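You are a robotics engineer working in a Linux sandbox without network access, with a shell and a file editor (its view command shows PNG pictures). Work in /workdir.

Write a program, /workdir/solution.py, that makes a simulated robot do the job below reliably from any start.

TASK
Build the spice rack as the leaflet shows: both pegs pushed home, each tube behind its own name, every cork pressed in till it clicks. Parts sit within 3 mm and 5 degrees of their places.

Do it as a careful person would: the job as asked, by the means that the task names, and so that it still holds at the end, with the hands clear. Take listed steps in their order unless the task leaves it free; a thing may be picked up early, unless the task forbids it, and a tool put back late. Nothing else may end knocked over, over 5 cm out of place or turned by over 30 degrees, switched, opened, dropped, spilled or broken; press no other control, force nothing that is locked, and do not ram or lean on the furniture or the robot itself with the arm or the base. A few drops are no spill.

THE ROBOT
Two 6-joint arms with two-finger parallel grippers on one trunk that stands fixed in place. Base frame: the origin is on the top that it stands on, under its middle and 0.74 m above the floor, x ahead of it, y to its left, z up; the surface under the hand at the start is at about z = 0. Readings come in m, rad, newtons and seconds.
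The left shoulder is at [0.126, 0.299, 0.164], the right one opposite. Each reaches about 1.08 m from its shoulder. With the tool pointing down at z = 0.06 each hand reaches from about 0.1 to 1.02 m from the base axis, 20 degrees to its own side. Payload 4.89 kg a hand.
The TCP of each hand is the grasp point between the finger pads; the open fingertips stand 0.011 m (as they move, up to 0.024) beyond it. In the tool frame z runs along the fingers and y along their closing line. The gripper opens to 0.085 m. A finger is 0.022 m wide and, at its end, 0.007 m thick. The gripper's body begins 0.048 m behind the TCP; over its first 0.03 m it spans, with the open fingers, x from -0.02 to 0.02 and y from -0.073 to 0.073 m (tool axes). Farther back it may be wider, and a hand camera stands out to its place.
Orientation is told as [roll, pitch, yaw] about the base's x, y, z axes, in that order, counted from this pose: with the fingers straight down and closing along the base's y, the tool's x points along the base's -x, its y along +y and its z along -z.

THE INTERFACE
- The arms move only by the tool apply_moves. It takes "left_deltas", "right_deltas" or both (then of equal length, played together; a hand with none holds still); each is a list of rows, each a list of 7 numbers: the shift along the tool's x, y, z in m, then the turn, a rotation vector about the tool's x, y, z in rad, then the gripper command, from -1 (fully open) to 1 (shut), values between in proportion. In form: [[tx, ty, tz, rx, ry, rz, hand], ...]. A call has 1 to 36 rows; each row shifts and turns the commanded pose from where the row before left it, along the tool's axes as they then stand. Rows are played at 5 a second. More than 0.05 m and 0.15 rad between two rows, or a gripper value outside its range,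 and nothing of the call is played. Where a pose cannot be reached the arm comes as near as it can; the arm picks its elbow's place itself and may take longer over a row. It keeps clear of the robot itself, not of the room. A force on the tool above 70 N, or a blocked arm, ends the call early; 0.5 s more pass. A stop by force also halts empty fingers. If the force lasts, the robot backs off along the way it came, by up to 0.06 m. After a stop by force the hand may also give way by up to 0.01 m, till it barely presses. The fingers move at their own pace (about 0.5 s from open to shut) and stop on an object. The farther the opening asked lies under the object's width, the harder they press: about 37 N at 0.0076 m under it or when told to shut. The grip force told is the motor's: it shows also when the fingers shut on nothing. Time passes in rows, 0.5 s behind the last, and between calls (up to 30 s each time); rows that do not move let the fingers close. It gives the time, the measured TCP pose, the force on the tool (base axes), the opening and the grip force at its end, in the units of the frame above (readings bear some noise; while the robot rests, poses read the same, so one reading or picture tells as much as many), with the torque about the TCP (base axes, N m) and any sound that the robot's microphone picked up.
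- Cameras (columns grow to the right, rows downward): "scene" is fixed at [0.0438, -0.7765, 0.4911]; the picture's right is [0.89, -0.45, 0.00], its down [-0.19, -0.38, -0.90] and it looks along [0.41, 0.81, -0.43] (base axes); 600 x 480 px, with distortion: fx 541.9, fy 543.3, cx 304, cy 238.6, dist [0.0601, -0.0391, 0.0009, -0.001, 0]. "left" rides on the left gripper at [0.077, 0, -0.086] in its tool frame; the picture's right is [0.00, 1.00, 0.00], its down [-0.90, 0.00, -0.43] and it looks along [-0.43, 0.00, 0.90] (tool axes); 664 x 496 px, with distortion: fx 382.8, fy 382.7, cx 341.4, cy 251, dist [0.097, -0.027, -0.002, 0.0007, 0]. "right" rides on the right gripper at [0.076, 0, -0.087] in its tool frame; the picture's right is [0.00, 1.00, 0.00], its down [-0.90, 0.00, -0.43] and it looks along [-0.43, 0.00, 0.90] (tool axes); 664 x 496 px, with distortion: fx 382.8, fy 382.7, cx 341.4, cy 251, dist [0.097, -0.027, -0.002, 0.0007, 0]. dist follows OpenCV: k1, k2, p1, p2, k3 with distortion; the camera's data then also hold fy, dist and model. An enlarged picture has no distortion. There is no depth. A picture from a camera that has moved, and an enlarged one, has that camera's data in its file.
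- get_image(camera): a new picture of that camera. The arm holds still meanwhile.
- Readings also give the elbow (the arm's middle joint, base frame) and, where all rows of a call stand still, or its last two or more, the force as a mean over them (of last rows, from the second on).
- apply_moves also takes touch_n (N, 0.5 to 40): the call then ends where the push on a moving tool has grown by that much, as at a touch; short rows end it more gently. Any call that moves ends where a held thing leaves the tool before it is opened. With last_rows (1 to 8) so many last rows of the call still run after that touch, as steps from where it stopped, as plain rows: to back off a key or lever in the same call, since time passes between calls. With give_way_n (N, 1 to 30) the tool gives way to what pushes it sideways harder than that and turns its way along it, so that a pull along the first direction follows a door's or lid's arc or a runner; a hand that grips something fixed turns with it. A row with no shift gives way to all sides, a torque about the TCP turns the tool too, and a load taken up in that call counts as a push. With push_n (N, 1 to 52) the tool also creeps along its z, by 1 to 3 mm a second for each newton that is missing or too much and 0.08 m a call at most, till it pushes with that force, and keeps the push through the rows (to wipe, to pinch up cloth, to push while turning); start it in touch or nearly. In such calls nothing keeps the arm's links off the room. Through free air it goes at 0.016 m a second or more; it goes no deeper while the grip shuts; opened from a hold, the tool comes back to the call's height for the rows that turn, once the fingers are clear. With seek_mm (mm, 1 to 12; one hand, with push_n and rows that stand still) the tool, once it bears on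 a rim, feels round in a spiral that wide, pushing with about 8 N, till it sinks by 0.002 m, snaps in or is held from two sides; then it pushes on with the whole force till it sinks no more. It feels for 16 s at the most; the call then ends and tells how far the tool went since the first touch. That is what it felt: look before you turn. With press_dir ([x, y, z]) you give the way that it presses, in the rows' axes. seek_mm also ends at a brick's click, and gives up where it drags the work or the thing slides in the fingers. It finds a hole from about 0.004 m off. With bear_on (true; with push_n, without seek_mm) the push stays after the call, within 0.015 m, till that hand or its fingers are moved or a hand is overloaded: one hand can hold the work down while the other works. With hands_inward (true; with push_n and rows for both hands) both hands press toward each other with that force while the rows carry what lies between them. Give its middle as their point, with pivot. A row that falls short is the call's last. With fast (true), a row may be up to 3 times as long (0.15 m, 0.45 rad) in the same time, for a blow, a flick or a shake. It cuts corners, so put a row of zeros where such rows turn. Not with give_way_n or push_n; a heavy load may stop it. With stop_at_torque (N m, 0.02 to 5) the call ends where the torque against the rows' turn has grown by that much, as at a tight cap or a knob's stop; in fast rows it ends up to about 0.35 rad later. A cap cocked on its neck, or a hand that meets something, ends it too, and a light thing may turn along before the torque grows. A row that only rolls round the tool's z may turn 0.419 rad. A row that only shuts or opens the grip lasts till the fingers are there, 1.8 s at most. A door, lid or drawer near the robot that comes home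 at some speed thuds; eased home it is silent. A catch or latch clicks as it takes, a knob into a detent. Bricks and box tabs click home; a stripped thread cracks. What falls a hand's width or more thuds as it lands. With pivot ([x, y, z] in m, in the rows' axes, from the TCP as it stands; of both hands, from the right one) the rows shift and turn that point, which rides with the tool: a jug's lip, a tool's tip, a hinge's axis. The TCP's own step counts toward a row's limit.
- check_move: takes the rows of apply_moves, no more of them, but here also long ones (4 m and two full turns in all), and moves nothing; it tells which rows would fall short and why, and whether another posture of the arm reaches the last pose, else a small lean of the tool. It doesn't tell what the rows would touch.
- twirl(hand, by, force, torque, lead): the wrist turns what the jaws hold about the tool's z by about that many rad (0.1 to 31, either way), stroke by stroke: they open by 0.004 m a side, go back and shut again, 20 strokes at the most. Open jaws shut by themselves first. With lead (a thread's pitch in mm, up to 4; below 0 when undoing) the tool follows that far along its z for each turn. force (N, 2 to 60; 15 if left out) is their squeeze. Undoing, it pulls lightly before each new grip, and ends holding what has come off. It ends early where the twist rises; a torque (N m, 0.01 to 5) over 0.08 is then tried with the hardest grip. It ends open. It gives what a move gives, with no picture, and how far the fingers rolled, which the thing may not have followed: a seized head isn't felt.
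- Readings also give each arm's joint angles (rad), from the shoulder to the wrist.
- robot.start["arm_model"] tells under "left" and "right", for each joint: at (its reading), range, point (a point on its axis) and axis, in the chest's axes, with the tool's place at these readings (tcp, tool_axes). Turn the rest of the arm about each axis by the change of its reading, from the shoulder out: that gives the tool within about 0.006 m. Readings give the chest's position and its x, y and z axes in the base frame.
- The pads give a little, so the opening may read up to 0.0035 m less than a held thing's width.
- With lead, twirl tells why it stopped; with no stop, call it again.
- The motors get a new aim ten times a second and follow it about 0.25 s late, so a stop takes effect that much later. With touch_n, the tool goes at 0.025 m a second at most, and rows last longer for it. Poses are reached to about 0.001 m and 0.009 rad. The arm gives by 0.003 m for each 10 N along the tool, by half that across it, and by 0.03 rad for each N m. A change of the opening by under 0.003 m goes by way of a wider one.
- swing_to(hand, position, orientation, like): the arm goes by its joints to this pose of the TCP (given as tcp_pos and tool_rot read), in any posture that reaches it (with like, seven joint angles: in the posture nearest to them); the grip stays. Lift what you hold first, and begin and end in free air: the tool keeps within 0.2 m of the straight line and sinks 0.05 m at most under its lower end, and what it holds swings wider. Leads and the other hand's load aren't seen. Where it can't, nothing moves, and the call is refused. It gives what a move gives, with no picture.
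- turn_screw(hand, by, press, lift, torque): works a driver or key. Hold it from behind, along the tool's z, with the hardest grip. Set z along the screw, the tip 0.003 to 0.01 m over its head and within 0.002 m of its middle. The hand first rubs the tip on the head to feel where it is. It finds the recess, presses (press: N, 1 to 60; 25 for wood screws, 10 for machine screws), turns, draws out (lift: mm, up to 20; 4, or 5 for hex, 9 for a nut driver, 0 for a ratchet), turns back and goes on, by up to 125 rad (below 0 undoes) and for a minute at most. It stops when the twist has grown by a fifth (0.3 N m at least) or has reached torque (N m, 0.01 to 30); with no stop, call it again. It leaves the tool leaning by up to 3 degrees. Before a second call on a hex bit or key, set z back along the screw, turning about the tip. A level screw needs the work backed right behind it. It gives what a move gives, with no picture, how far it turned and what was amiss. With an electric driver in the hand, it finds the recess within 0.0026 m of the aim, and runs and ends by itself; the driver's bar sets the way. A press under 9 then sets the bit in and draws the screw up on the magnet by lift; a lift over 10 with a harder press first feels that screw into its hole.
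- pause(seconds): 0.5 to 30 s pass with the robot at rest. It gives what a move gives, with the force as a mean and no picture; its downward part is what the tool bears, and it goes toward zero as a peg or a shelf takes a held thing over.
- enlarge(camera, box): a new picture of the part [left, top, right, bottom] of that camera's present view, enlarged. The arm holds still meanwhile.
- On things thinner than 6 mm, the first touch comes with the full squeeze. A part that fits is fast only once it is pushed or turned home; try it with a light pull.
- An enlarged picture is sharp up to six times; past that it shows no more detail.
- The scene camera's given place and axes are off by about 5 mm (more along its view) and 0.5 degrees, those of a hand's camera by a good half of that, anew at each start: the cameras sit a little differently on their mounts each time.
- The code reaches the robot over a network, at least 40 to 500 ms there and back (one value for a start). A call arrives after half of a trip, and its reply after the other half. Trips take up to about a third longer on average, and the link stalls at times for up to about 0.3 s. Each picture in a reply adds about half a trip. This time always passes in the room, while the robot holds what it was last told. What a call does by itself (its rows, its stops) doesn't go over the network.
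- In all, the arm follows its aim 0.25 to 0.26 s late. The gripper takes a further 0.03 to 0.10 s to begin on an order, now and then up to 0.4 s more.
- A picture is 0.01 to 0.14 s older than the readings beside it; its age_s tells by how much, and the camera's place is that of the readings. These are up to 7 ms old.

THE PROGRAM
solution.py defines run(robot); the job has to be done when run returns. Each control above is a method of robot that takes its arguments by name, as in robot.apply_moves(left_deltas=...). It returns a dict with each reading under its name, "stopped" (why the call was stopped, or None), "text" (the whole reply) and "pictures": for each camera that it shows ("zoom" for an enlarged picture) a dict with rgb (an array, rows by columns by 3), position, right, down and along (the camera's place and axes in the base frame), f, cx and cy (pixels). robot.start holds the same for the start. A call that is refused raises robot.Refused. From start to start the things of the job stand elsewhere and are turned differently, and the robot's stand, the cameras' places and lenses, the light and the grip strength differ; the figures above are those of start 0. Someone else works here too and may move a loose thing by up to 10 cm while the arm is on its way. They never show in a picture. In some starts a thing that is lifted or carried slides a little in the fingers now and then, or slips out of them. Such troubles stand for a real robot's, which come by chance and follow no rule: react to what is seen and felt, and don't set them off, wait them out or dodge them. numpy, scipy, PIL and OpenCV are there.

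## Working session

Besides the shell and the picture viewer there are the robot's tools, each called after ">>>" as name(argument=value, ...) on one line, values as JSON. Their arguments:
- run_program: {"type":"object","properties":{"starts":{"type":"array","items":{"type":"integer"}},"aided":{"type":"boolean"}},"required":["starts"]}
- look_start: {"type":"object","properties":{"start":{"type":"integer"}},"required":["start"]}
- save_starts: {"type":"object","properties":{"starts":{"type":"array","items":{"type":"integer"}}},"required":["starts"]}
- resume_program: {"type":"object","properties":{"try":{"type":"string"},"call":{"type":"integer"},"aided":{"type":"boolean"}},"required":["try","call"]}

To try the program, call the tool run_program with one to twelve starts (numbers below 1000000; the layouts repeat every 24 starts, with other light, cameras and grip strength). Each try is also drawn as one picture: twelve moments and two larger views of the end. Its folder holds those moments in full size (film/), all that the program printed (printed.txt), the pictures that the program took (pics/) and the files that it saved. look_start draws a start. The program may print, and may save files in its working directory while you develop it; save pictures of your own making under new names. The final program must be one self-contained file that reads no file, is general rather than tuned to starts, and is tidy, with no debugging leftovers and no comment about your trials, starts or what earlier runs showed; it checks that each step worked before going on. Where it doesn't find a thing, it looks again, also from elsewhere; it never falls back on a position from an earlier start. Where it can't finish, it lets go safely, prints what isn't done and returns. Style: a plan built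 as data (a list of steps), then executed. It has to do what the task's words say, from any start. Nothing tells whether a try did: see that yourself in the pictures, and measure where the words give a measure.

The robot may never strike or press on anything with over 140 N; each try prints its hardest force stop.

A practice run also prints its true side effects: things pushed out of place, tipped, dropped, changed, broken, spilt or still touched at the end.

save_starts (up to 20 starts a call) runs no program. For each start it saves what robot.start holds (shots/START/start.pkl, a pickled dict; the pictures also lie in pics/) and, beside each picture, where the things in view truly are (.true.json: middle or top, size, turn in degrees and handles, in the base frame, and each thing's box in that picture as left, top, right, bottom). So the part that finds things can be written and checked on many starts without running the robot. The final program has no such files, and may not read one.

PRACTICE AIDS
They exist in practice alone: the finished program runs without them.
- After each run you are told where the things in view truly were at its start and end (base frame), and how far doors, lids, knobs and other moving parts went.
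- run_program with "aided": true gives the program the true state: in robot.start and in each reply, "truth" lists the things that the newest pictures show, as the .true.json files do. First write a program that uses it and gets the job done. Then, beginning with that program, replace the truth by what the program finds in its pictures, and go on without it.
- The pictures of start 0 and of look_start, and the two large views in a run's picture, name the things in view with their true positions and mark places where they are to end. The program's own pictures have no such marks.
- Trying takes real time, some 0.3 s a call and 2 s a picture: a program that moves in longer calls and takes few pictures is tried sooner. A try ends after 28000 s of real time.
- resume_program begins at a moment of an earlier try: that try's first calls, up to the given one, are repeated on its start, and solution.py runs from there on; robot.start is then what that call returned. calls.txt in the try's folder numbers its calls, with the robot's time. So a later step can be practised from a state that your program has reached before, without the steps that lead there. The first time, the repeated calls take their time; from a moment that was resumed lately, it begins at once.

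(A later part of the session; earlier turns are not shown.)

```bash
cd /workdir; cat src/c2_search.py src/b_world.py
```

```text
# ---------------------------------------------------------------- searching the table

FOUND, SURE = 0.45, 0.62  # of the support that views give a thing
CELL = 2.5 * MM


def tipped(height, x=0.0, y=0.0):
    return pose((0, 0, height * MM), turn(np.radians((x, y, 0))))


# Ways to rest: the pose, the range of its turn, and the heights at which its edges and its wood are sought.
RESTS = {
    "plinth": [(tipped(0), (0, 360), (24,), ())],
    "leaflet": [(tipped(4, x=60), (-120, -60), (4,), ())],
    "holder": [(tipped(0), (0, 180), (28,), (26,))],
    "rail": [(tipped(0), (0, 180), (14,), (12,))],
    "block": [(tipped(0), (0, 180), (22,), (20,))],
    "upright": [(tipped(0), (0, 180), (66, 100), (45, 85)), (tipped(22, x=90), (0, 360), (35.5, 44), (30,)),
                (tipped(9, y=90), (0, 360), (18,), (16,))],
    "peg": [(tipped(8), (0, 360), (12, 16), (11,)), (tipped(32, x=90), (0, 90), (24, 60), (18, 45))],
    "cork": [(tipped(0), (0, 1), (25,), (22,)), (tipped(25.5, x=180), (0, 1), (13.5, 25.5), (10,)),
             (tipped(12.9, x=90), (0, 360), (13, 24), (15,)), (tipped(7.7, x=67), (0, 360), (14, 24), (15,))],
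    "tube": [(tipped(0), (0, 1), (59, 108, 130), ()), (tipped(12.6, x=90), (0, 360), (12.6, 12.6, 24), ())],
}
WOODEN = {"upright": 1, "rail": 1, "peg": -1, "cork": 0}  # pale oak, dark walnut, or both pale and dark
PERCHES = ("plinth", "upright", "rail", "holder", "block")  # a dropped wooden part may stay on these
SLOTS = [(27 * i, 29 if i % 2 == 0 else -29) for i in range(-3, 4)]


def silhouette(view, things):
    mask = np.zeros(view.rgb.shape[:2], np.uint8)
    corners = np.array([(x, y, z) for x in (-1, 1) for y in (-1, 1) for z in (-1, 1)])
    for thing in things:
        for s in SOLIDS[thing.kind]:
            points = s[:3] + corners * (s[3:6] + MM)
            if s[6]:
                points = (points[:2, None] + circle((0, 0, 0), s[6] / MM)[:, :3]).reshape(-1, 3)
            points = np.linspace(points[:, None], points[None, ::len(points) // 8], 5).reshape(-1, 3)
            cv2.fillConvexPoly(mask, cv2.convexHull(view.project(place(thing.T, points)).astype(np.int32)), 1)
    return mask


def layer(views, masks, grid, by_edges):
    """A level cut through all views: how its edges run, or how far it has the colour of wood."""
    lowest, total, count = 1, 0, 0
    for view, mask in zip(views, masks):
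        uv = view.project(grid)
        shown = (view.shows(grid) & (sample(mask, uv) == 0))[..., None]
        tone = view.tone(uv)
        value = grain_of(tone) if by_edges else np.clip(tone[..., 1:2] / 0.35, 0, 1)  # wood is red
        lowest, total, count = np.minimum(lowest, np.where(shown, value, 1)), total + value * shown, count + shown
    mean = total / np.maximum(count, 1)
    return mean if by_edges else (mean + lowest * (count > 0)) / 2


def pattern(kind, T, z, cells, by_edges):
    """What the layer at height z holds around a thing of this kind at pose T."""
    if by_edges:
        edges = outline(kind, place(inv(T), UP))
        points, along = place(T, edges[:, :3]), edges[:, 3:] @ T[:3, :3].T
        level = np.abs(points[:, 2] - z) < 2 * MM
        doubled = np.c_[along[:, 0] ** 2 - along[:, 1] ** 2, -2 * along[:, 0] * along[:, 1]]
        kernel = np.zeros((2 * cells + 1, 2 * cells + 1, 2))
        np.add.at(kernel, tuple(np.round(points[level, :2] / CELL).astype(int).T + cells), doubled[level])
        return kernel / level.sum()
    span = np.arange(-cells, cells + 1) * CELL
    away = distance_from(SOLIDS[kind], place(inv(T), np.stack(np.meshgrid(span, span, z, indexing="ij"), -1)))
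    inside, rim = away < 1.3 * MM, (away > 3 * MM) & (away < 9 * MM)
    return inside / inside.sum() - rim / rim.sum()


def candidates(kind, views, known, low, high, count, level=0):
    """Poses, resting at that level, at which the layers look most like the kind."""
    masks = [silhouette(view, [t for t in known if t.top > level + MM]) for view in views]
    xs, ys = (np.arange(a, b, CELL) for a, b in zip(low, high))
    radius = norm(fixed_edges(kind)[:, :3]).max()
    poses = []
    for rest, (first, last), edges, wood in RESTS[kind]:
        by_edges = level > 0 or not wood
        heights = np.array(edges if by_edges else wood) * MM
        grids = [np.stack(np.meshgrid(xs, ys, level + z, indexing="ij"), -1)[:, :, 0] for z in heights]
        layers = np.dstack([layer(views, masks, grid, by_edges) for grid in grids]).astype(np.float32)
        peaks = []
        for yaw in np.arange(np.radians(first), np.radians(last), min(0.26, 8 * MM / radius)):
            kernels = np.dstack([pattern(kind, flat(yaw=yaw) @ rest, z, int(radius / CELL) + 5, by_edges)
                                 for z in heights])
            score = sum(cv2.filter2D(layers[..., i], -1, kernels[..., i], borderType=cv2.BORDER_CONSTANT)
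                        for i in range(layers.shape[2])) / len(heights)
            tops = np.argwhere((score > 0.12) & (score == cv2.dilate(score, np.ones((7, 7)))))
            peaks += [(score[i, j], xs[i], ys[j], yaw) for i, j in tops]
        chosen = []
        for peak in sorted(peaks, reverse=True):
            if len(chosen) < count and not any(np.hypot(peak[1] - p[1], peak[2] - p[2]) < 0.015
                                               and np.cos(peak[3] - p[3]) > 0.7 for p in chosen):
                chosen.append(peak)
        poses += [flat(x, y, level, yaw) @ rest for _, x, y, yaw in chosen]
    return poses


def lying_freedom(thing, distance):
    """How a thing on the table may be off: shifted, and turned by a little more at its ends."""
    radius = norm(fixed_edges(thing.kind)[:, :3] @ thing.T[:2, :3].T).max()
    on_end = thing.kind in ROUND and abs(thing.T[2, 2]) > 0.9
    return sliding(distance, 0 if on_end else min(0.45, 1.5 * distance / radius))


def overlaps(thing, others):
    return (distance_to(others, 0.85 * thing.points + 0.15 * thing.middle) == 0).mean() > 0.1


def restings(kind, spot, step):
    """Things of a kind in all ways to rest on a spot, turned in steps of so many degrees."""
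    for rest, turns, *_ in RESTS[kind]:
        for yaw in np.radians(np.arange(*turns, step)):
            thing = Thing(kind, flat(yaw=yaw) @ rest)
            thing.T = shifted(thing.T, spot - thing.middle * [1, 1, 0])
            yield thing


def askew(thing, views, others):
    """Things in this one's place that lean on one of the others, with their support less a doubt."""
    level_axes = thing.T[:3, np.argsort(np.abs(thing.T[2, :3]))[:2]].T
    freedom = np.vstack([lying_freedom(thing, 0.008), np.diag([0, 0, 0.004, 0.1, 0.1, 0])[2:5]])
    for axis, rise in product(level_axes, (0.013, -0.013, 0.028, -0.028, 0.055, -0.055)):
        tilt = np.arctan(rise / np.ptp(thing.points @ np.cross(axis, UP)))
        guess = Thing(thing.kind, pose(rotation=turn(tilt * axis)) @ thing.T)
        guess.T = shifted(guess.T, thing.foot - guess.foot)
        if distance_to(others, guess.points).min() < 0.008:
            score = fit(guess, views, freedom, others)
            if distance_to(others, guess.points).min() < 0.003 and guess.foot[2] > -0.003:
                yield score - 0.08, guess


def best_resting(thing, views, around):
    """The support and the thing for the way to rest in this one's place that the views bear out best."""
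    others = [t for t in around if t is not thing]
    rated = [(fit(t, views, lying_freedom(t, 0.008), others), t)
             for t in restings(thing.kind, thing.foot, 30) if not overlaps(t, others)]
    rated += askew(thing, views, others) if thing.kind in WOODEN else []
    return max(rated, key=lambda pair: pair[0], default=(0, thing))


def cork_on(tube, views, known):
    """The support and the cork for the likeliest way in which one lies askew on a tube's mouth."""
    freedom, rated = np.diag([0.005, 0.005, 0.003, 0.2, 0.2, 0.2]), []
    spot = place(tube.T, (0, 0, 0.141))
    for tilt, yaw in product(range(20, 181, 32), np.radians(np.arange(0, 360, 30))):
        cork = Thing("cork", flat(yaw=yaw) @ tipped(0, x=tilt))
        cork.T = shifted(cork.T, spot - cork.middle)
        rated.append((fit(cork, views, freedom, known) * (cork.middle[2] > spot[2] - 4 * MM), cork))
    return max(rated, key=lambda pair: pair[0])


def of_its_wood(thing, views, known):
    """Whether the thing has the colour of its wood where it is seen."""
    points, tones = 0.7 * thing.points + 0.3 * thing.middle, [np.zeros(3)]
    for view in views:
        tone = view.tone(view.project(points))
        tones.append(tone[view.shows(points) & ~hidden(known, view.eye, points)])
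    _, red, pale = np.vstack(tones).T
    return (red > 0.12).mean() > 0.6 and WOODEN[thing.kind] * np.median(pale) >= 0


def perched(kind, views, known):
    """Things of a kind, with their support less a doubt, that two views or more show on top of the known ones."""
    for base in [t for t in known if t.kind in PERCHES]:
        low, high = base.points.min(axis=0)[:2] - 0.05, base.points.max(axis=0)[:2] + 0.05
        for thing in (Thing(kind, T) for T in candidates(kind, views, known, low, high, 120, base.top)):
            if distance_to([base], thing.foot) < 0.012 and of_its_wood(thing, views, known):
                score = fit(thing, views, lying_freedom(thing, 0.008), known)
                if sum(support(thing, [view], known) > FOUND for view in views) > 1:
                    yield score - 0.08, thing


def search(kind, count, views, known, table, least=FOUND):
    """Up to count things of a kind, not among the known, on the table or, once one is lost, on other things."""
    things = [Thing(kind, T) for T in candidates(kind, views, known, table.low, table.high, count + 4)]
    rated = [(fit(t, views, sliding(0.02, 0.03) if kind == "leaflet" else lying_freedom(t, 0.008), known), t)
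             for t in things]
    if kind in WOODEN and (least < FOUND or any(t.kind == kind for t in table.forgotten)):
        rated = sorted((pair for pair in rated if of_its_wood(pair[1], views, known)), key=lambda pair: -pair[0])
        rated += [pair for _, thing in rated[:count + 3] for pair in askew(thing, views, known)]
        rated += perched(kind, views, known)
    found = []
    for score, thing in sorted(rated, key=lambda pair: 0.06 * table.doubts(pair[1]) - pair[0]):
        if len(found) < count and score > least + 0.06 * table.doubts(thing) and not overlaps(thing, known + found):
            found.append(thing)
    return found


def tubes_in(holder, views, known):
    """The tubes that stand in the holder, whichever way round it is."""
    ways = [[Thing("tube", holder.T @ flat(yaw=yaw) @ flat(x * MM, y * MM, 8 * MM)) for x, y in SLOTS]
            for yaw in (0, np.pi)]
    tubes = max(ways, key=lambda way: sum(support(tube, views, known + way) for tube in way))
    tubes = [tube for tube in tubes if distance_to([t for t in known if t.kind == "tube"], tube.middle) > 0]
    return [tube for tube in tubes if fit(tube, views, sliding(0.003, 0)[:2], known + tubes) > FOUND]


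def border(views, known, axis, near, far):
    """Where the table ends along an axis: the first long straight edge from near to far."""
    across = np.arange(0.1, 0.72, 0.01) if axis else np.arange(-0.5, 0.6, 0.015)
    for at in np.arange(near, far, np.sign(far - near) * 2 * MM):
        points = np.insert(np.c_[across, 0 * across], axis, at, axis=1)
        marks = [np.zeros(10)]
        for view in views:
            shown = points[view.shows(points) & ~hidden(known, view.eye, points)]
            if len(shown):
                uv = view.project(shown)
                along = view.project(shown + MM * np.eye(3)[1 - axis]) - uv
                marks.append(agreement(view.grain, uv, along[:, ::-1] * [1, -1] / norm(along)[:, None]))
        if np.concatenate(marks).mean() > 0.6:
            return at
    return None


def colour(thing, skin, views, around):
    """The chroma of the thing's skin, against that of the table."""
    tones, weights = [], []
    for view in views:
        uv, square = facing(thing, skin, view, around)
        tones.append(view.tone(uv)[:, 1:])
        weights.append(square ** 2 * np.where(sample(view.rgb, uv).max(axis=1) < 245, 1, 0.02) + 1e-9)
    chroma = np.average(np.vstack(tones), axis=0, weights=np.concatenate(weights))
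    return chroma / (norm(chroma) + 0.15)


def patch_colours(plinth, views, around):
    spots = np.array([(x, y, 0) for x in (-10, 0, 10) for y in (-2, 2)])
    return np.array([colour(plinth, np.c_[(at + spots) * MM, UP + 0 * spots], views, around) for at, _ in PATCHES])


# ---------------------------------------------------------------- the things on the table

def solid(centre, half, radius=0.0):
    """An upright box in mm, grown sideways by radius: a cylinder if it has no width."""
    return np.r_[centre, half, radius] * MM


def segment(a, b):
    """Rows of point and direction along a straight edge given in mm."""
    a, b = np.array(a, float), np.array(b, float)
    length = norm(b - a)
    count = int(np.clip(length / 2.5, 3, 50))
    along = np.tile((b - a) / length, (count, 1))
    return np.c_[(a + along * np.linspace(1.5, length - 1.5, count)[:, None]) * MM, along]


def rectangle(centre, half):
    """The edges of a rectangle whose half size is 0 along one axis."""
    u, v = np.diag(half)[np.nonzero(half)]
    corners = np.array(centre) + [-u - v, u - v, u + v, v - u]
    return np.vstack([segment(corners[i - 1], corners[i]) for i in range(4)])


def circle(centre, radius):
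    angle = np.linspace(0, 2 * np.pi, 24, endpoint=False)
    out = np.c_[np.cos(angle), np.sin(angle), 0 * angle]
    return np.c_[(centre + radius * out) * MM, np.cross(UP, out)]


def ring(z, radius, up=0):
    """Rows of point and normal round a cylinder, or on a face that looks up (1) or down (-1)."""
    rows = circle((0, 0, z), radius)
    return np.c_[rows[:, :3], np.cross(rows[:, 3:], UP) * (up == 0) + up * UP]


POCKETS = np.arange(-120, 121, 40)
ROW, ENDS = 10.5, (-158, 158)
PATCHES = [((x, -14.5, 24), (17.2, 6.5, 0)) for x in POCKETS]
LABEL_RIMS = [(z, 12.6) for z in (23, 59.2, 97.7, 108.2)]
SOLIDS = {
    "plinth": [solid((0, 0, 12), (180, 42.5, 12))],
    "rail": [solid((0, 0, 7), (180, 22, 7))],
    "upright": [solid((0, 0, 7), (9, 15, 7)), solid((0, 0, 40), (9, 22, 26)),
                solid((0, 0, 81.5), (9, 12, 15.5)), solid((0, 0, 99), (6.35, 9.25, 2))],
    "peg": [solid((0, -20, 0), (7.9, 11.8, 7.7)), solid((0, 9.9, 0), (4, 18.1, 4))],
    "tube": [solid((0, 0, 66.5), (0, 0, 63), 12.5)],
    "cork": [solid((0, 0, 18.5), (0, 0, 6.5), 12.85), solid((0, 0, 7.5), (0, 0, 4.5), 9.5),
             solid((0, 0, 1.5), (0, 0, 1.5), 8)],
    "holder": [solid((0, 0, 14), (104.5, 52, 14))],
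    "block": [solid((0, 0, 11), (65, 35, 11))],
    "leaflet": [solid((0, 150, -0.5), (210, 150, 0.5))],
}
MARKS = {
    "plinth": [rectangle(*patch) for patch in PATCHES] + [circle((x, ROW, 24), 13.25) for x in POCKETS],
    "rail": [circle((x, 0, 14), 13.45) for x in POCKETS] + [rectangle((x, 0, 14), (9.6, 12.5, 0)) for x in ENDS],
    "upright": [rectangle((0, y, 84.5), (4.5, 0, 4.5)) for y in (-12, 12)],
    "peg": [segment((-2, 32, 2), (2, 32, 2))] + [segment((4 * x, 28, 4), (2 * x, 32, 2)) for x in (-1, 1)],
    "tube": [circle((0, 0, z), r) for z, r in ((3.5, 12.4), *LABEL_RIMS, (129.8, 11.8))],
    "cork": [circle((0, 0, z), r) for z, r in ((0, 7.8), (12, 12.85), (25, 12.7))],
    "block": [rectangle((x, 0, 22), (10, 16, 0)) for x in (-35, 35)],
}
ROUND = ("tube", "cork")  # their rims are rounded, and are given as marks
CORK_SKIN = np.vstack([ring(-0.1, 4, -1), ring(6, 9.6), ring(18.5, 13), ring(25.1, 8, 1), ring(25.1, 3, 1)])
LABEL_SKIN = np.vstack([ring(z, 12.6) for z in (28, 54, 101, 104)])
LOAD_SPHERES = {
    "rail": np.vstack([column((-168, y, 7), (168, y, 7), 14, 18) for y in (-11, 11)]) * MM,
    "upright": np.vstack([column((0, y, 10), (0, y, 60), 14, 4) for y in (-11, 11)]) * MM,
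    "peg": column((0, -24, 0), (0, 26, 0), 10, 5) * MM,
    "tube": column((0, 0, 10), (0, 0, 100), 14, 7) * MM,
    "cork": column((0, 0, 10), (0, 0, 16), 14, 2) * MM,
}


@dataclass(eq=False)
class Thing:
    kind: str
    T: np.ndarray
    name: str = ""
    built: bool = False
    failures: Counter = field(default_factory=Counter)  # by hand
    close_ups: list = field(default_factory=list)  # views of it as it lies now
    way_out: np.ndarray = field(default_factory=lambda: 0.03 * UP)  # the shift that takes it off its place

    @property
    def points(self):
        return place(self.T, fixed_edges(self.kind)[:, :3])

    @property
    def middle(self):
        points = fixed_edges(self.kind)[:, :3]
        return place(self.T, (points.min(axis=0) + points.max(axis=0)) / 2)

    @property
    def top(self):
        return self.points[:, 2].max()

    @property
    def foot(self):
        return np.r_[self.middle[:2], self.points[:, 2].min()]


@cache
def fixed_edges(kind):
    """The edges of a kind's solids, but for those where two solids join, and its marks."""
    rows = list(MARKS.get(kind, []))
    for s in [] if kind in ROUND else SOLIDS[kind]:
        centre, half = s[:3] / MM, s[3:6] / MM
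        ends = [centre - half * UP, centre + half * UP]
        corners = half * [(1, 1, 0), (1, -1, 0), (-1, 1, 0), (-1, -1, 0)]
        edges = np.vstack([rectangle(end, half * [1, 1, 0]) for end in ends]
                          + [segment(ends[0] + c, ends[1] + c) for c in corners if half[2] > 2])
        rows.append(edges[distance_from([o for o in SOLIDS[kind] if o is not s], edges[:, :3]) > 0.1 * MM])
    return np.vstack(rows)


def outline(kind, eye):
    """Rows of point and direction along all edges of a kind, as seen from eye in its frame."""
    rows = [fixed_edges(kind)]
    for _, _, z, _, _, half, radius in np.array(SOLIDS[kind]) / MM:
        if 0 < radius < norm(eye[:2]) / MM:
            for side in (-1, 1):
                angle = np.arctan2(eye[1], eye[0]) + side * np.arccos(radius * MM / norm(eye[:2]))
                x, y = radius * np.cos(angle), radius * np.sin(angle)
                rows.append(segment((x, y, z - half), (x, y, z + half)))
    return np.vstack(rows)


def distance_from(solids, points):
    nearest = np.full(points.shape[:-1], 1.0)
    for s in solids:
        d = np.abs(points - s[:3]) - s[3:6]
        aside = np.hypot(np.maximum(d[..., 0], 0), np.maximum(d[..., 1], 0)) - s[6]
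        nearest = np.minimum(nearest, np.hypot(np.maximum(aside, 0), np.maximum(d[..., 2], 0)))
    return nearest


def distance_to(things, points):
    """Distance from each point to the nearest of the things."""
    nearest = np.full(points.shape[:-1], 1.0)
    for thing in things:
        local = (points - thing.T[:3, 3]) @ thing.T[:3, :3]
        nearest = np.minimum(nearest, distance_from(SOLIDS[thing.kind], local))
    return nearest


def sphere_gaps(centres, radii, others):
    d = cdist(centres.reshape(-1, 3), others[:, :3]) - others[:, 3]
    return d.min(axis=1).reshape(centres.shape[:-1]) - radii


WALL_MARGIN = np.array([0.05, 0.01])  # a window frame and sill stand out of the front wall


class Table:
    """What is known to stand on the table, and how much room it leaves an arm."""

    def __init__(self):
        self.things, self.forgotten = [], []
        self.last_seen = None  # where a thing that is missed now was last
        self.low, self.high = np.array([0.02, -0.6]), np.array([0.74, 0.59])

    def all(self, kind):
        return [t for t in self.things if t.kind == kind]

    def named(self, name):
        return next((t for t in self.things if t.name == name), None)

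    def parts_for(self, step):
        """The part that has the step's name, or else one that lies on the rack, or else any nameless one."""
        parts, rack = self.all(step.kind), [t for t in self.things if t.built]
        free = [t for t in parts if not t.name]
        in_the_way = [t for t in free if distance_to(rack, t.points).min() < 3 * MM]
        return [t for t in parts if t.name == step.name] or in_the_way or free

    @property
    def anchor(self):
        """The part of the rack by which its place is best measured."""
        return self.named("rail") or self.named("plinth")

    def move_rack(self, part, T):
        """Moves all that is built as one body, so that this part of it comes to pose T."""
        change = T @ inv(part.T)
        for thing in self.things:
            if thing.built:
                thing.T = change @ thing.T

    def forget(self, thing):
        self.things.remove(thing)
        self.forgotten.append(thing)
        self.last_seen = thing.middle

    def doubts(self, thing):
        """How often a thing of this kind was taken to be at this place, and then missed."""
        return sum(t.kind == thing.kind and norm(t.middle - thing.middle) < 0.015 for t in self.forgotten)

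    def room(self, hand, q, riders, other_arm, ignore=()):
        """Per pose and sphere: the distance to the things, and the room to spare to the robot."""
        centres, radii = arm_spheres(hand, np.where(lawful(q)[:, None], q, PARKED), riders)
        things = distance_to([t for t in self.things if t not in ignore], centres)
        walls = (self.high - WALL_MARGIN - centres[..., :2]).min(axis=2)
        things = np.minimum(np.minimum(things, walls), centres[..., 2]) - radii
        robot = np.minimum(sphere_gaps(centres, radii, TRUNK) - 0.005,
                           sphere_gaps(centres, radii, other_arm) - 0.024)
        own = norm(centres[:, WRIST:, None] - centres[:, None, :UPPER_ARM]) - radii[:UPPER_ARM]
        own = np.minimum(own.min(axis=2), sphere_gaps(centres[:, WRIST:], 0, FEET[hand]))
        robot[:, WRIST:] = np.minimum(robot[:, WRIST:], own - radii[WRIST:] - 0.028)
        robot[~lawful(q)] = -1.0
        return things, robot
```

```bash
cd /workdir; cat src/c1_edges.py src/d_arm.py
```

```text
# ---------------------------------------------------------------- pictures and edge fitting

def tone_of(rgb):
    """How light, how red and how pale the colours are, on a scale of ratios."""
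    red, green, blue = np.moveaxis(np.log(rgb.astype(np.float32) + 12), -1, 0)
    return np.stack([(red + green + blue) / 3, red - blue, green - (red + blue) / 2], axis=-1)


def grain_of(tone):
    """Cosine and sine of twice the angle of the edge's normal at each pixel; 0 off edges."""
    smooth = cv2.GaussianBlur(tone, (0, 0), 1.0)
    slope = np.gradient(smooth, axis=1) + 1j * np.gradient(smooth, axis=0)
    grain = (slope ** 2).sum(axis=2) / ((np.abs(slope) ** 2).sum(axis=2) + 0.02 ** 2)
    return np.dstack([grain.real, grain.imag]).astype(np.float32)


class View:
    """One picture of a hand camera, with what is needed to compare a model with it."""

    def __init__(self, picture, arm, robot_spheres):
        self.arm, self.lens = arm, picture
        self.given = pose(picture["position"], np.c_[picture["right"], picture["down"], picture["along"]])
        self.rgb = picture["rgb"]
        self.size = np.array(self.rgb.shape[1::-1])
        self.grain = grain_of(tone_of(self.rgb))
        self.robot_depth = self.depth_of(robot_spheres)

    @property
    def T(self):
        return self.given @ pose(self.arm.mount[:3], turn(self.arm.mount[3:]))

    @property
    def eye(self):
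        return self.T[:3, 3]

    @cached_property
    def table_tone(self):
        points = np.mgrid[0.05:0.7:0.01, -0.48:0.58:0.01, 0:1].reshape(3, -1).T
        return np.median(tone_of(sample(self.rgb, self.project(points[self.shows(points)]))), axis=0)

    def tone(self, uv):
        """The tone at these pixels, against that of the table."""
        return tone_of(sample(self.rgb, uv)) - self.table_tone

    def depth_of(self, spheres):
        """Distance to the nearest sphere along the ray of every fourth pixel."""
        lens = self.lens
        matrix = np.array([[lens["f"], 0, lens["cx"]], [0, lens["fy"], lens["cy"]], [0, 0, 1]])
        pixels = np.dstack(np.meshgrid(*(np.arange(2.0, n + 2, 4) for n in self.size)))
        rays = cv2.undistortPoints(pixels.reshape(-1, 1, 2), matrix, np.array(lens["dist"]))[:, 0]
        rays = np.c_[rays, np.ones(len(rays))]
        rays /= norm(rays)[:, None]
        depth = np.full(len(rays), 9.0)
        for centre, radius in zip(place(inv(self.given), spheres[:, :3]), spheres[:, 3]):
            if norm(centre) > radius + 0.02:
                along = rays @ centre
                hit = (along > 0) & (centre @ centre - along ** 2 < radius ** 2)
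                depth[hit] = np.minimum(depth[hit], along[hit])
        return cv2.erode(depth.reshape(pixels.shape[:2]), np.ones((3, 3)))

    def project(self, points):
        lens, T = self.lens, self.T
        d = (points - T[:3, 3]) @ T[:3, :3]
        x, y = (np.clip(d[..., i] / np.maximum(d[..., 2], 1e-6), -1.4, 1.4) for i in (0, 1))
        k1, k2, p1, p2, k3 = lens["dist"]
        r2 = np.minimum(x * x + y * y, 1.5)
        scale = 1 + r2 * (k1 + r2 * (k2 + r2 * k3))
        return np.stack([lens["f"] * (x * scale + 2 * p1 * x * y + p2 * (r2 + 2 * x * x)) + lens["cx"],
                         lens["fy"] * (y * scale + p1 * (r2 + 2 * y * y) + 2 * p2 * x * y) + lens["cy"]], -1)

    def shows(self, points):
        """Which points are in the picture and not behind the robot."""
        uv = self.project(points)
        u, v = np.moveaxis(np.clip(uv, 0, self.size - 1).astype(int) // 4, -1, 0)
        framed = ((uv > 5) & (uv < self.size - 6)).all(axis=-1)
        return framed & (norm(points - self.eye) < self.robot_depth[v, u])

    def pixels_per_metre(self, point):
        return self.lens["f"] / norm(point - self.eye)


def sample(image, uv):
    rows = uv.reshape(len(uv), -1, 2).astype(np.float32)
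    found = cv2.remap(np.asarray(image, np.float32), rows, None, cv2.INTER_LINEAR)
    return found.reshape(uv.shape[:-1] + image.shape[2:])


def hidden(things, eye, points):
    """Which points lie behind one of the things."""
    blocked = np.zeros(len(points), bool)
    for thing in things:
        start = place(inv(thing.T), eye)
        ray = place(inv(thing.T), points) - start + 1e-9
        for s in SOLIDS[thing.kind]:
            o, half = start - s[:3], s[3:6] + [s[6], s[6], 0] - 0.3 * MM
            a, b = (-half - o) / ray, (half - o) / ray
            near, far = np.minimum(a, b).max(axis=1), np.maximum(a, b).min(axis=1)
            if s[6]:
                speed = (ray[:, :2] ** 2).sum(axis=1)
                middle = -ray[:, :2] @ o[:2] / speed
                chord = np.sqrt(np.maximum(middle ** 2 - (o[:2] @ o[:2] - half[0] ** 2) / speed, 0))
                near, far = np.maximum(near, middle - chord), np.minimum(far, middle + chord)
            blocked |= (near < far) & (near < 1) & (far > 0)
    return blocked


def visible_edges(thing, view, around):
    """The thing's edge points (own frame) that the view shows, their pixels and normals."""
    edges = outline(thing.kind, place(inv(thing.T), view.eye))
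    points = place(thing.T, edges[:, :3])
    keep = view.shows(points)
    keep[keep] = ~hidden([t for t in around if t is not thing] + [thing], view.eye, points[keep])
    uv = view.project(points[keep])
    along = view.project(place(thing.T, edges[keep, :3] + 0.1 * MM * edges[keep, 3:])) - uv
    return edges[keep, :3], uv, along[:, ::-1] * [1, -1] / (norm(along)[:, None] + 1e-12)


def agreement(grain, uv, normals):
    """From -1 to 1: how well edges at these pixels run as the normals say."""
    doubled = np.c_[normals[:, 0] ** 2 - normals[:, 1] ** 2, 2 * normals[:, 0] * normals[:, 1]]
    return (sample(grain, uv) * doubled).sum(axis=-1)


def facing(thing, skin, view, around):
    """Pixels of a thing's skin points, and how squarely each faces the view; 0 where it is not seen."""
    points, normals = place(thing.T, skin[:, :3]), skin[:, 3:] @ thing.T[:3, :3].T
    square = np.maximum(((view.eye - points) * normals).sum(axis=1), 0) / norm(view.eye - points)
    return view.project(points), square * (view.shows(points) & ~hidden([*around, thing], view.eye, points))


def off_colour(cork, view, around):
    """The share of a cork's skin that looks white or red, or has the pale plug and dark cap mixed up."""
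    uv, square = facing(cork, CORK_SKIN, view, around)
    light, red, pale = view.tone(uv).T
    wrong = (red < 0.12) & (light > 0.35) | (red > 1.05) | (pale * np.sign(CORK_SKIN[:, 2] - 0.012) > 0.02)
    return wrong @ square ** 2 / (square @ square + 1)


def support(thing, views, around):
    """How well the views bear the thing out; about 0 where there is nothing."""
    marks = [np.zeros(8)]
    for view in views:
        _, uv, normals = visible_edges(thing, view, around)
        if len(uv):
            wrong = max(0, off_colour(thing, view, around) - 0.15) if thing.kind == "cork" else 0
            marks.append(agreement(view.grain, uv, normals) - 0.7 * wrong)
    return float(np.concatenate(marks).mean())


def sweep(thing, views, freedom, around):
    """Moves the thing to the best pose on a grid over the first three rows of its freedom."""
    sights = [(view, *visible_edges(thing, view, around)) for view in views]
    sights = [sight for sight in sights if len(sight[1]) > 8]
    if not sights:
        return
    grain = max(1.2 * MM, 1.4 / max(sight[0].pixels_per_metre(thing.middle) for sight in sights))
    arms = outline(thing.kind, UP)[:, :3] @ thing.T[:3, :3].T
    reach = [norm(row[:3] + np.cross(row[3:], arms)).max() for row in freedom[:3]]
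    axes = [np.linspace(-1, 1, 2 * min(int(r / grain), 12) + 1) * (r > grain) for r in reach]
    grid = np.stack(np.meshgrid(*axes), axis=-1).reshape(-1, len(axes))
    steps = grid @ freedom[:3]
    turns, origins = turn(steps[:, 3:]) @ thing.T[:3, :3], thing.T[:3, 3] + steps[:, :3]
    total, count = np.zeros(len(steps)), 0
    for view, local, _, normals in sights:
        some = slice(None, None, len(local) * len(sights) // 400 + 1)
        blurred = cv2.GaussianBlur(view.grain, (0, 0), 0.6 * grain * view.pixels_per_metre(thing.middle))
        for batch in np.array_split(np.arange(len(steps)), len(steps) // 500 + 1):
            points = np.einsum("nij,kj->nki", turns[batch], local[some]) + origins[batch, None]
            total[batch] += agreement(blurred, view.project(points), normals[some]).sum(axis=1)
        count += len(local[some])
    thing.T = nudged(thing.T, steps[np.argmax(total / count - 0.02 * (grid ** 2).sum(axis=1))])


@dataclass
class Matches:
    """Edge points of a thing (own frame), and the pixels at which a view shows those edges."""
    thing: Thing
    view: View
    points: np.ndarray
    pixels: np.ndarray
    normals: np.ndarray  # metres per pixel
    weights: np.ndarray

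    def misses(self):
        return ((self.view.project(place(self.thing.T, self.points)) - self.pixels) * self.normals).sum(axis=1)


def matches(thing, view, around, reach):
    """For each visible edge point, the nearest clear edge along its normal in the picture."""
    local, uv, normals = visible_edges(thing, view, around)
    if len(uv) < 8:
        return []
    scale = view.pixels_per_metre(thing.middle)
    reach = max(1.5, reach * scale)
    offsets = np.arange(-reach - 2, reach + 2.01, 0.25)
    aside = normals[:, None, None, ::-1] * [1, -1] * np.linspace(-1.5, 1.5, 4)[:, None]
    colours = sample(view.rgb, uv[:, None, None] + normals[:, None, None] * offsets[:, None, None] + aside)
    colours = colours.mean(axis=2)
    slope = 4 * norm(gaussian_filter1d(colours, 3, axis=1, order=1)) / (colours.mean(axis=(1, 2))[:, None] + 20)
    peak = (slope > np.roll(slope, 1, axis=1)) & (slope >= np.roll(slope, -1, axis=1))
    peak &= np.abs(offsets) <= reach
    best = np.argmax(np.sqrt(slope) * peak * np.exp(-0.8 * (offsets / reach) ** 2), axis=1)
    strength = (slope * peak)[np.arange(len(best)), best]
    good = strength > 0.02
    pixels, weights = uv + normals * offsets[best, None], np.minimum(strength / 0.12, 1)
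    return [Matches(thing, view, local[good], pixels[good], normals[good] / scale, weights[good])]


def least_squares(found, apply, size, tolerance):
    """Calls apply(x) with the x (prior: within 1) that lays the edges on their matches."""
    x = np.zeros(size)

    def misses(x):
        apply(x)
        return np.concatenate([match.misses() for match in found])

    for _ in range(4 if found else 0):
        miss = misses(x)
        slope = np.array([misses(x + 1e-3 * e) - miss for e in np.eye(size)]) / 1e-3
        weight = np.concatenate([match.weights for match in found]) / (1 + (miss / tolerance) ** 2) / MM ** 2
        x = x - np.linalg.solve(slope * weight @ slope.T + np.eye(size), slope * weight @ miss + x)
    apply(x)


def fit(thing, views, freedom, around=()):
    """Moves the thing, within the rows of its freedom, onto its edges; returns its support."""
    around = [t for t in around if norm(t.middle - thing.middle) < 0.4]
    sweep(thing, views, freedom, around)
    for reach in (2 * MM, 1.2 * MM, 0.8 * MM):
        found, start = [match for view in views for match in matches(thing, view, around, reach)], thing.T
        least_squares(found, lambda x: setattr(thing, "T", nudged(start, x @ freedom)), len(freedom), reach / 3)
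    return support(thing, views, around)


def sliding(distance, angle):
    """The freedom of a thing that lies on the table."""
    return np.diag([distance, distance, 0, 0, 0, angle])[[0, 1, 5]]


def calibrate(arm, plinth, views):
    """Finds how the arm's camera sits, and the plinth with it, from views all round the plinth."""
    found, spread = [], np.repeat([5 * MM, 0.01], 3)
    for view in views:
        seen = Thing("plinth", plinth.T)
        if fit(seen, [view], sliding(0.014, 0.04)) > FOUND:
            found += [replace(match, thing=plinth) for match in matches(seen, view, [], 1.5 * MM)]
    for reach in (6 * MM, 1.5 * MM, 0.8 * MM):
        start, mount = plinth.T, arm.mount

        def apply(x):
            plinth.T, arm.mount = nudged(start, x[:3] @ sliding(0.02, 0.05)), mount + x[3:] * spread

        least_squares(found, apply, 9, reach / 3)
        found = [match for view in views for match in matches(plinth, view, [], 1.2 * MM)]
    return sum(support(plinth, [view], []) > 0.65 for view in views) >= 3


# ---------------------------------------------------------------- moving an arm

ROWS = 36
GIVE = 0.3 * MM  # how far the arm gives for each newton
MARGINS = (0.025, 0.012, 0.005)
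LEVELS = (0.14, 0.2, 0.26, 0.32, 0.38, 0.46)
CAMERA = pose((0.0765, 0, -0.0865), turn((0, -0.445, 0)) @ turn((0, 0, np.pi / 2)))  # in the tool frame
DETOURS = [((x, 0, z), twist) for x, z in ((0, 0), (0.06, 0.03), (-0.06, 0.03), (0.14, 0.06), (-0.14, 0.06))
           for twist in (0, 0.5, -0.5)]


def aimed(eye, target, yaw):
    """The tool pose that has its camera at the eye, looking at the target."""
    along = (target - eye) / norm(target - eye)
    right = np.cross([np.cos(yaw), np.sin(yaw), 0], along)
    right /= norm(right)
    return pose(eye, np.c_[right, np.cross(along, right), along]) @ inv(CAMERA)


def straight(A, B, count):
    step = difference(B, A)
    return np.array([nudged(A, step * t) for t in np.linspace(0, 1, count + 1)[1:]])


def paced(poses):
    """Rows along a finely sampled leg, starting and ending slowly."""
    steps = np.array([difference(b, a) for a, b in zip(poses, poses[1:])])
    effort = np.maximum(norm(steps[:, :3]) / 0.042, norm(steps[:, 3:]) / 0.125)
    effort = np.r_[0, np.cumsum(effort + 1e-9)]
    count = int(np.ceil(effort[-1])) + 2
    speed = np.minimum(1, 0.35 * np.minimum(np.arange(count) + 1, count - np.arange(count)))
    at = np.interp(np.cumsum(speed) / speed.sum() * effort[-1], effort, np.arange(len(poses)))
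    index = np.minimum(at.astype(int), len(steps) - 1)
    return [nudged(poses[i], steps[i] * (a - i)) for i, a in zip(index, at)]


class Arm:
    """One arm with its gripper and camera. Every move starts from the measured pose."""

    def __init__(self, cell, hand):
        self.cell, self.hand = cell, hand
        self.gap = OPEN
        self.load = None
        self.hold = None  # the pose of the load in the tool frame
        self.origin = None  # and the pose at which it was taken
        self.mount = np.zeros(6)  # how the camera sits off its given place
        self.refused = []  # poses that the robot has said it cannot reach

    def read(self, name):
        return np.array(self.cell.reply[f"{self.hand}_{name}"])

    @property
    def T(self):
        return pose(self.read("tcp_pos"), Rotation.from_euler("xyz", self.read("tool_rot")).as_matrix()) @ DOWN

    @property
    def q(self):
        return inverse(self.hand, self.T)[0]

    @property
    def other(self):
        return next(arm for arm in self.cell.arms if arm is not self)

    @property
    def overlap(self):
        """How far the load reaches in between the fingers."""
        return fingertip(self.read("finger_gap")) - place(self.hold, fixed_edges(self.load.kind)[:, :3])[:, 2].min()

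    def riders(self):
        """Spheres of the gripper and its load, in the tool frame, with room for the load to slide."""
        balls = gripper_spheres(self.read("finger_gap"))
        if self.load is None:
            return balls
        load = LOAD_SPHERES[self.load.kind]
        slid = [place(shifted(self.hold, slide * UP), load[:, :3]) for slide in (0, 0.6 * self.overlap)]
        return np.vstack([balls] + [np.c_[centres, load[:, 3]] for centres in slid])

    def spheres(self, q):
        centres, radii = arm_spheres(self.hand, q, gripper_spheres(self.read("finger_gap")))
        return np.vstack([np.c_[centres[0], radii], FEET[self.hand]])

    def room(self, poses, riders, ignore=(), other_q=PARKED):
        """As Table.room, with the poses that the robot has refused as further obstacles."""
        poses = np.reshape(poses, (-1, 4, 4))
        things, robot = self.cell.table.room(self.hand, inverse(self.hand, poses), riders,
                                             self.other.spheres(other_q), [*ignore, self.load])
        for T in self.refused:
            unlike = norm((poses - T)[:, :3, 3]) + 0.06 * norm((poses - T)[:, :3, :3].reshape(-1, 9))
            robot = np.minimum(robot, unlike[:, None] - 0.015)
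        return things, robot

    def crowding(self, moves, riders, ignore=()):
        """For each list of poses, how tight it is there; infinite where the arm cannot go."""
        shape = np.shape(moves)[:2] + (-1,)
        things, robot = (gaps.reshape(shape).min(axis=1) for gaps in self.room(moves, riders, ignore))
        tight = np.exp(-things / 0.006).sum(axis=1) / 20 + np.exp(-np.maximum(robot, 0) / 0.015).sum(axis=1) / 5
        elbow = inverse(self.hand, moves)[:, 2].reshape(shape[:2]).min(axis=1)
        tight += 3 * np.maximum(0, 1 - elbow)  # an outstretched arm is inexact
        return np.where((things.min(axis=1) > 1.5 * MM) & (robot.min(axis=1) > 2 * MM), tight, np.inf)

    def rows(self, poses):
        """The argument that tells the robot to pass through these poses."""
        steps = [difference(inv(A) @ B, np.eye(4)) for A, B in zip([self.T, *poses], poses)]
        return {self.hand + "_deltas": [[*step.tolist(), 1 - 2 * self.gap / OPEN] for step in steps]}

    def falls_short(self, reply, poses):
        """Tells whether the reply names a pose as out of reach, and remembers that pose."""
        row = re.search(r"(out of reach|fall short)\D*(\d+)", reply["text"])
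        if row:
            self.refused.append(poses[int(row[2]) - 1])
        return row is not None

    def play(self, poses, **options):
        """Plays poses as rows and returns why the arm stopped early, or None."""
        for chunk in np.array_split(poses, -(-len(poses) // ROWS)):
            reply = self.cell.call("apply_moves", **self.rows(chunk), **options)
            if self.load and self.read("finger_gap") < 4 * MM:
                lost = self.let_go(0.03)
                self.cell.table.forget(lost)
                raise Trouble(f"the {lost.kind} slipped out of the fingers")
            if self.falls_short(reply, chunk):
                raise Trouble(f"the {self.hand} arm fell short of a pose")
            if reply["stopped"]:
                return reply["stopped"]
        return None

    def grip(self, gap):
        self.gap = gap
        self.play([self.T])

    def let_go(self, gap):
        thing, self.load = self.load, None
        thing.T = self.T @ self.hold
        self.grip(gap)
        return thing

    def follow(self, poses):
        """A move through free air."""
        stopped = self.play([*poses, poses[-1]])
        if stopped:
            raise Trouble(stopped)

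    def glide(self, goal):
        self.follow(paced([self.T, goal]))

    def rise(self, height):
        """Goes straight up by as much of the height as lies within the arm's reach."""
        poses = straight(self.T, raised(self.T, height), 8)
        count = np.cumprod(lawful(inverse(self.hand, poses))).sum()
        if count:
            self.glide(poses[count - 1])

    def aim(self, goal):
        """Takes up what error a move to the goal has left."""
        for _ in range(4):
            miss = difference(goal, self.T)
            if norm(miss[:3]) < 0.3 * MM and norm(miss[3:]) < 0.003:
                break
            self.follow([nudged(self.T, 0.7 * miss)])

    def feel(self, goal, force=5, pace=5 * MM):
        """Moves slowly toward the goal, and tells whether a touch ended the move."""
        step = difference(goal, self.T)
        count = int(max(norm(step[:3]) / pace, norm(step[3:]) / 0.05)) + 1
        return self.play(straight(self.T, goal, count), touch_n=force) is not None

    def mean_force(self):
        self.play([self.T] * 4)
        return self.read("ft_force")

    def route(self, goal):
        """Legs to the goal that keep clear of everything: up, across by the joints, and down."""
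        riders, other_q, dice = self.riders(), self.other.q, self.cell.dice
        near, robot = self.room([self.T, goal], riders, other_q=other_q)
        if near[1].min() < 0:
            raise NoWay(f"no room for the {self.hand} arm at its goal")
        from_robot = np.clip(robot.min(axis=0) - 2 * MM, -0.03, 0)

        def clear(leg, need):
            things, robot = self.room(leg, riders, other_q=other_q)
            return (things >= need).all() and (robot >= from_robot).all()

        def lifts(T, room):
            heights = [0] + [level - T[2, 3] for level in LEVELS if level > T[2, 3] + 0.01]
            legs = [[T, *straight(T, raised(T, height), 12)] for height in heights]
            return [leg for leg in legs if clear(leg, np.minimum(room - 2 * MM, MARGINS[-1]))]

        def across(A, B):
            qa, qb = inverse(self.hand, [A, B])
            count = int(np.nan_to_num(np.abs(qb - qa).max()) / 0.03) + 2
            return forward(self.hand, np.linspace(qa, qb, count))[0]

        ups, downs = lifts(self.T, near[0]), lifts(goal, near[1])
        for margin in MARGINS:
            need = np.minimum(margin, near.min(axis=0) - 2 * MM)
            if margin > MARGINS[-1]:
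                need[WRIST:] = margin
            pairs = list(product(*([leg for leg in legs if clear(leg[-1], need)] for legs in (ups, downs))))
            for up, down in sorted(pairs, key=lambda pair: pair[0][-1][2, 3] ** 2 + pair[1][-1][2, 3] ** 2):
                if clear(across(up[-1], down[-1]), need):
                    return [up, across(up[-1], down[-1]), down[::-1]]
            for _ in range(80 if pairs else 0):
                up, down = pairs[dice.integers(len(pairs))]
                via = flat(*dice.uniform((0.25, -0.3, 0.2, -np.pi), (0.6, 0.3, 0.55, np.pi))) @ DOWN
                legs = [across(up[-1], via), across(via, down[-1])]
                if all(clear(leg, need) for leg in legs):
                    return [up, *legs, down[::-1]]
        raise NoWay(f"no clear way for the {self.hand} arm")

    def travel(self, goal, then=()):
        """Goes to the goal once the robot has confirmed the route, and the poses that are to follow."""
        if self.room([self.T], self.riders())[1].min() < -0.03:  # no route begins at the end of a joint's range
            self.feel(shifted(self.T, 0.1 * (HOME * MIRROR[self.hand] - self.T[:3, 3])))
        for _ in range(3):
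            legs = [leg for leg in self.route(goal) if norm(difference(leg[0], leg[-1])) > MM]
            poses = [T for leg in legs for T in paced(leg)] or [goal]
            some = [*poses[::-1][::len(poses) // (ROWS - len(then)) + 1][::-1], *then]
            if not self.falls_short(self.cell.call("check_move", **self.rows(some)), some):
                return self.follow(poses)
            if self.refused[-1] is some[0]:
                self.feel(backed(self.T, 0.025))
        raise NoWay(f"the {self.hand} arm would meet the robot's body")

    def park(self):
        if np.abs(self.q - PARKED).max() > 0.05:
            self.travel(forward(self.hand, PARKED)[0][0])

    def look(self):
        picture = self.cell.call("get_image", camera=self.hand)["pictures"][self.hand]
        return View(picture, self, np.vstack([TRUNK] + [arm.spheres(arm.q) for arm in self.cell.arms]))

    def look_from(self, eye, target, yaw):
        """A view of the target from as near to the eye point and yaw as the arm gets."""
        self.other.park()
        for shift, twist in DETOURS:
            goal = aimed(np.add(eye, shift), target, yaw + twist)
            if np.isfinite(self.crowding([[goal, raised(goal, -0.02)]], self.riders())):
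                with suppress(NoWay):
                    self.travel(goal)
                    return self.look()
        raise NoWay(f"the {self.hand} camera cannot be brought over that place")
```

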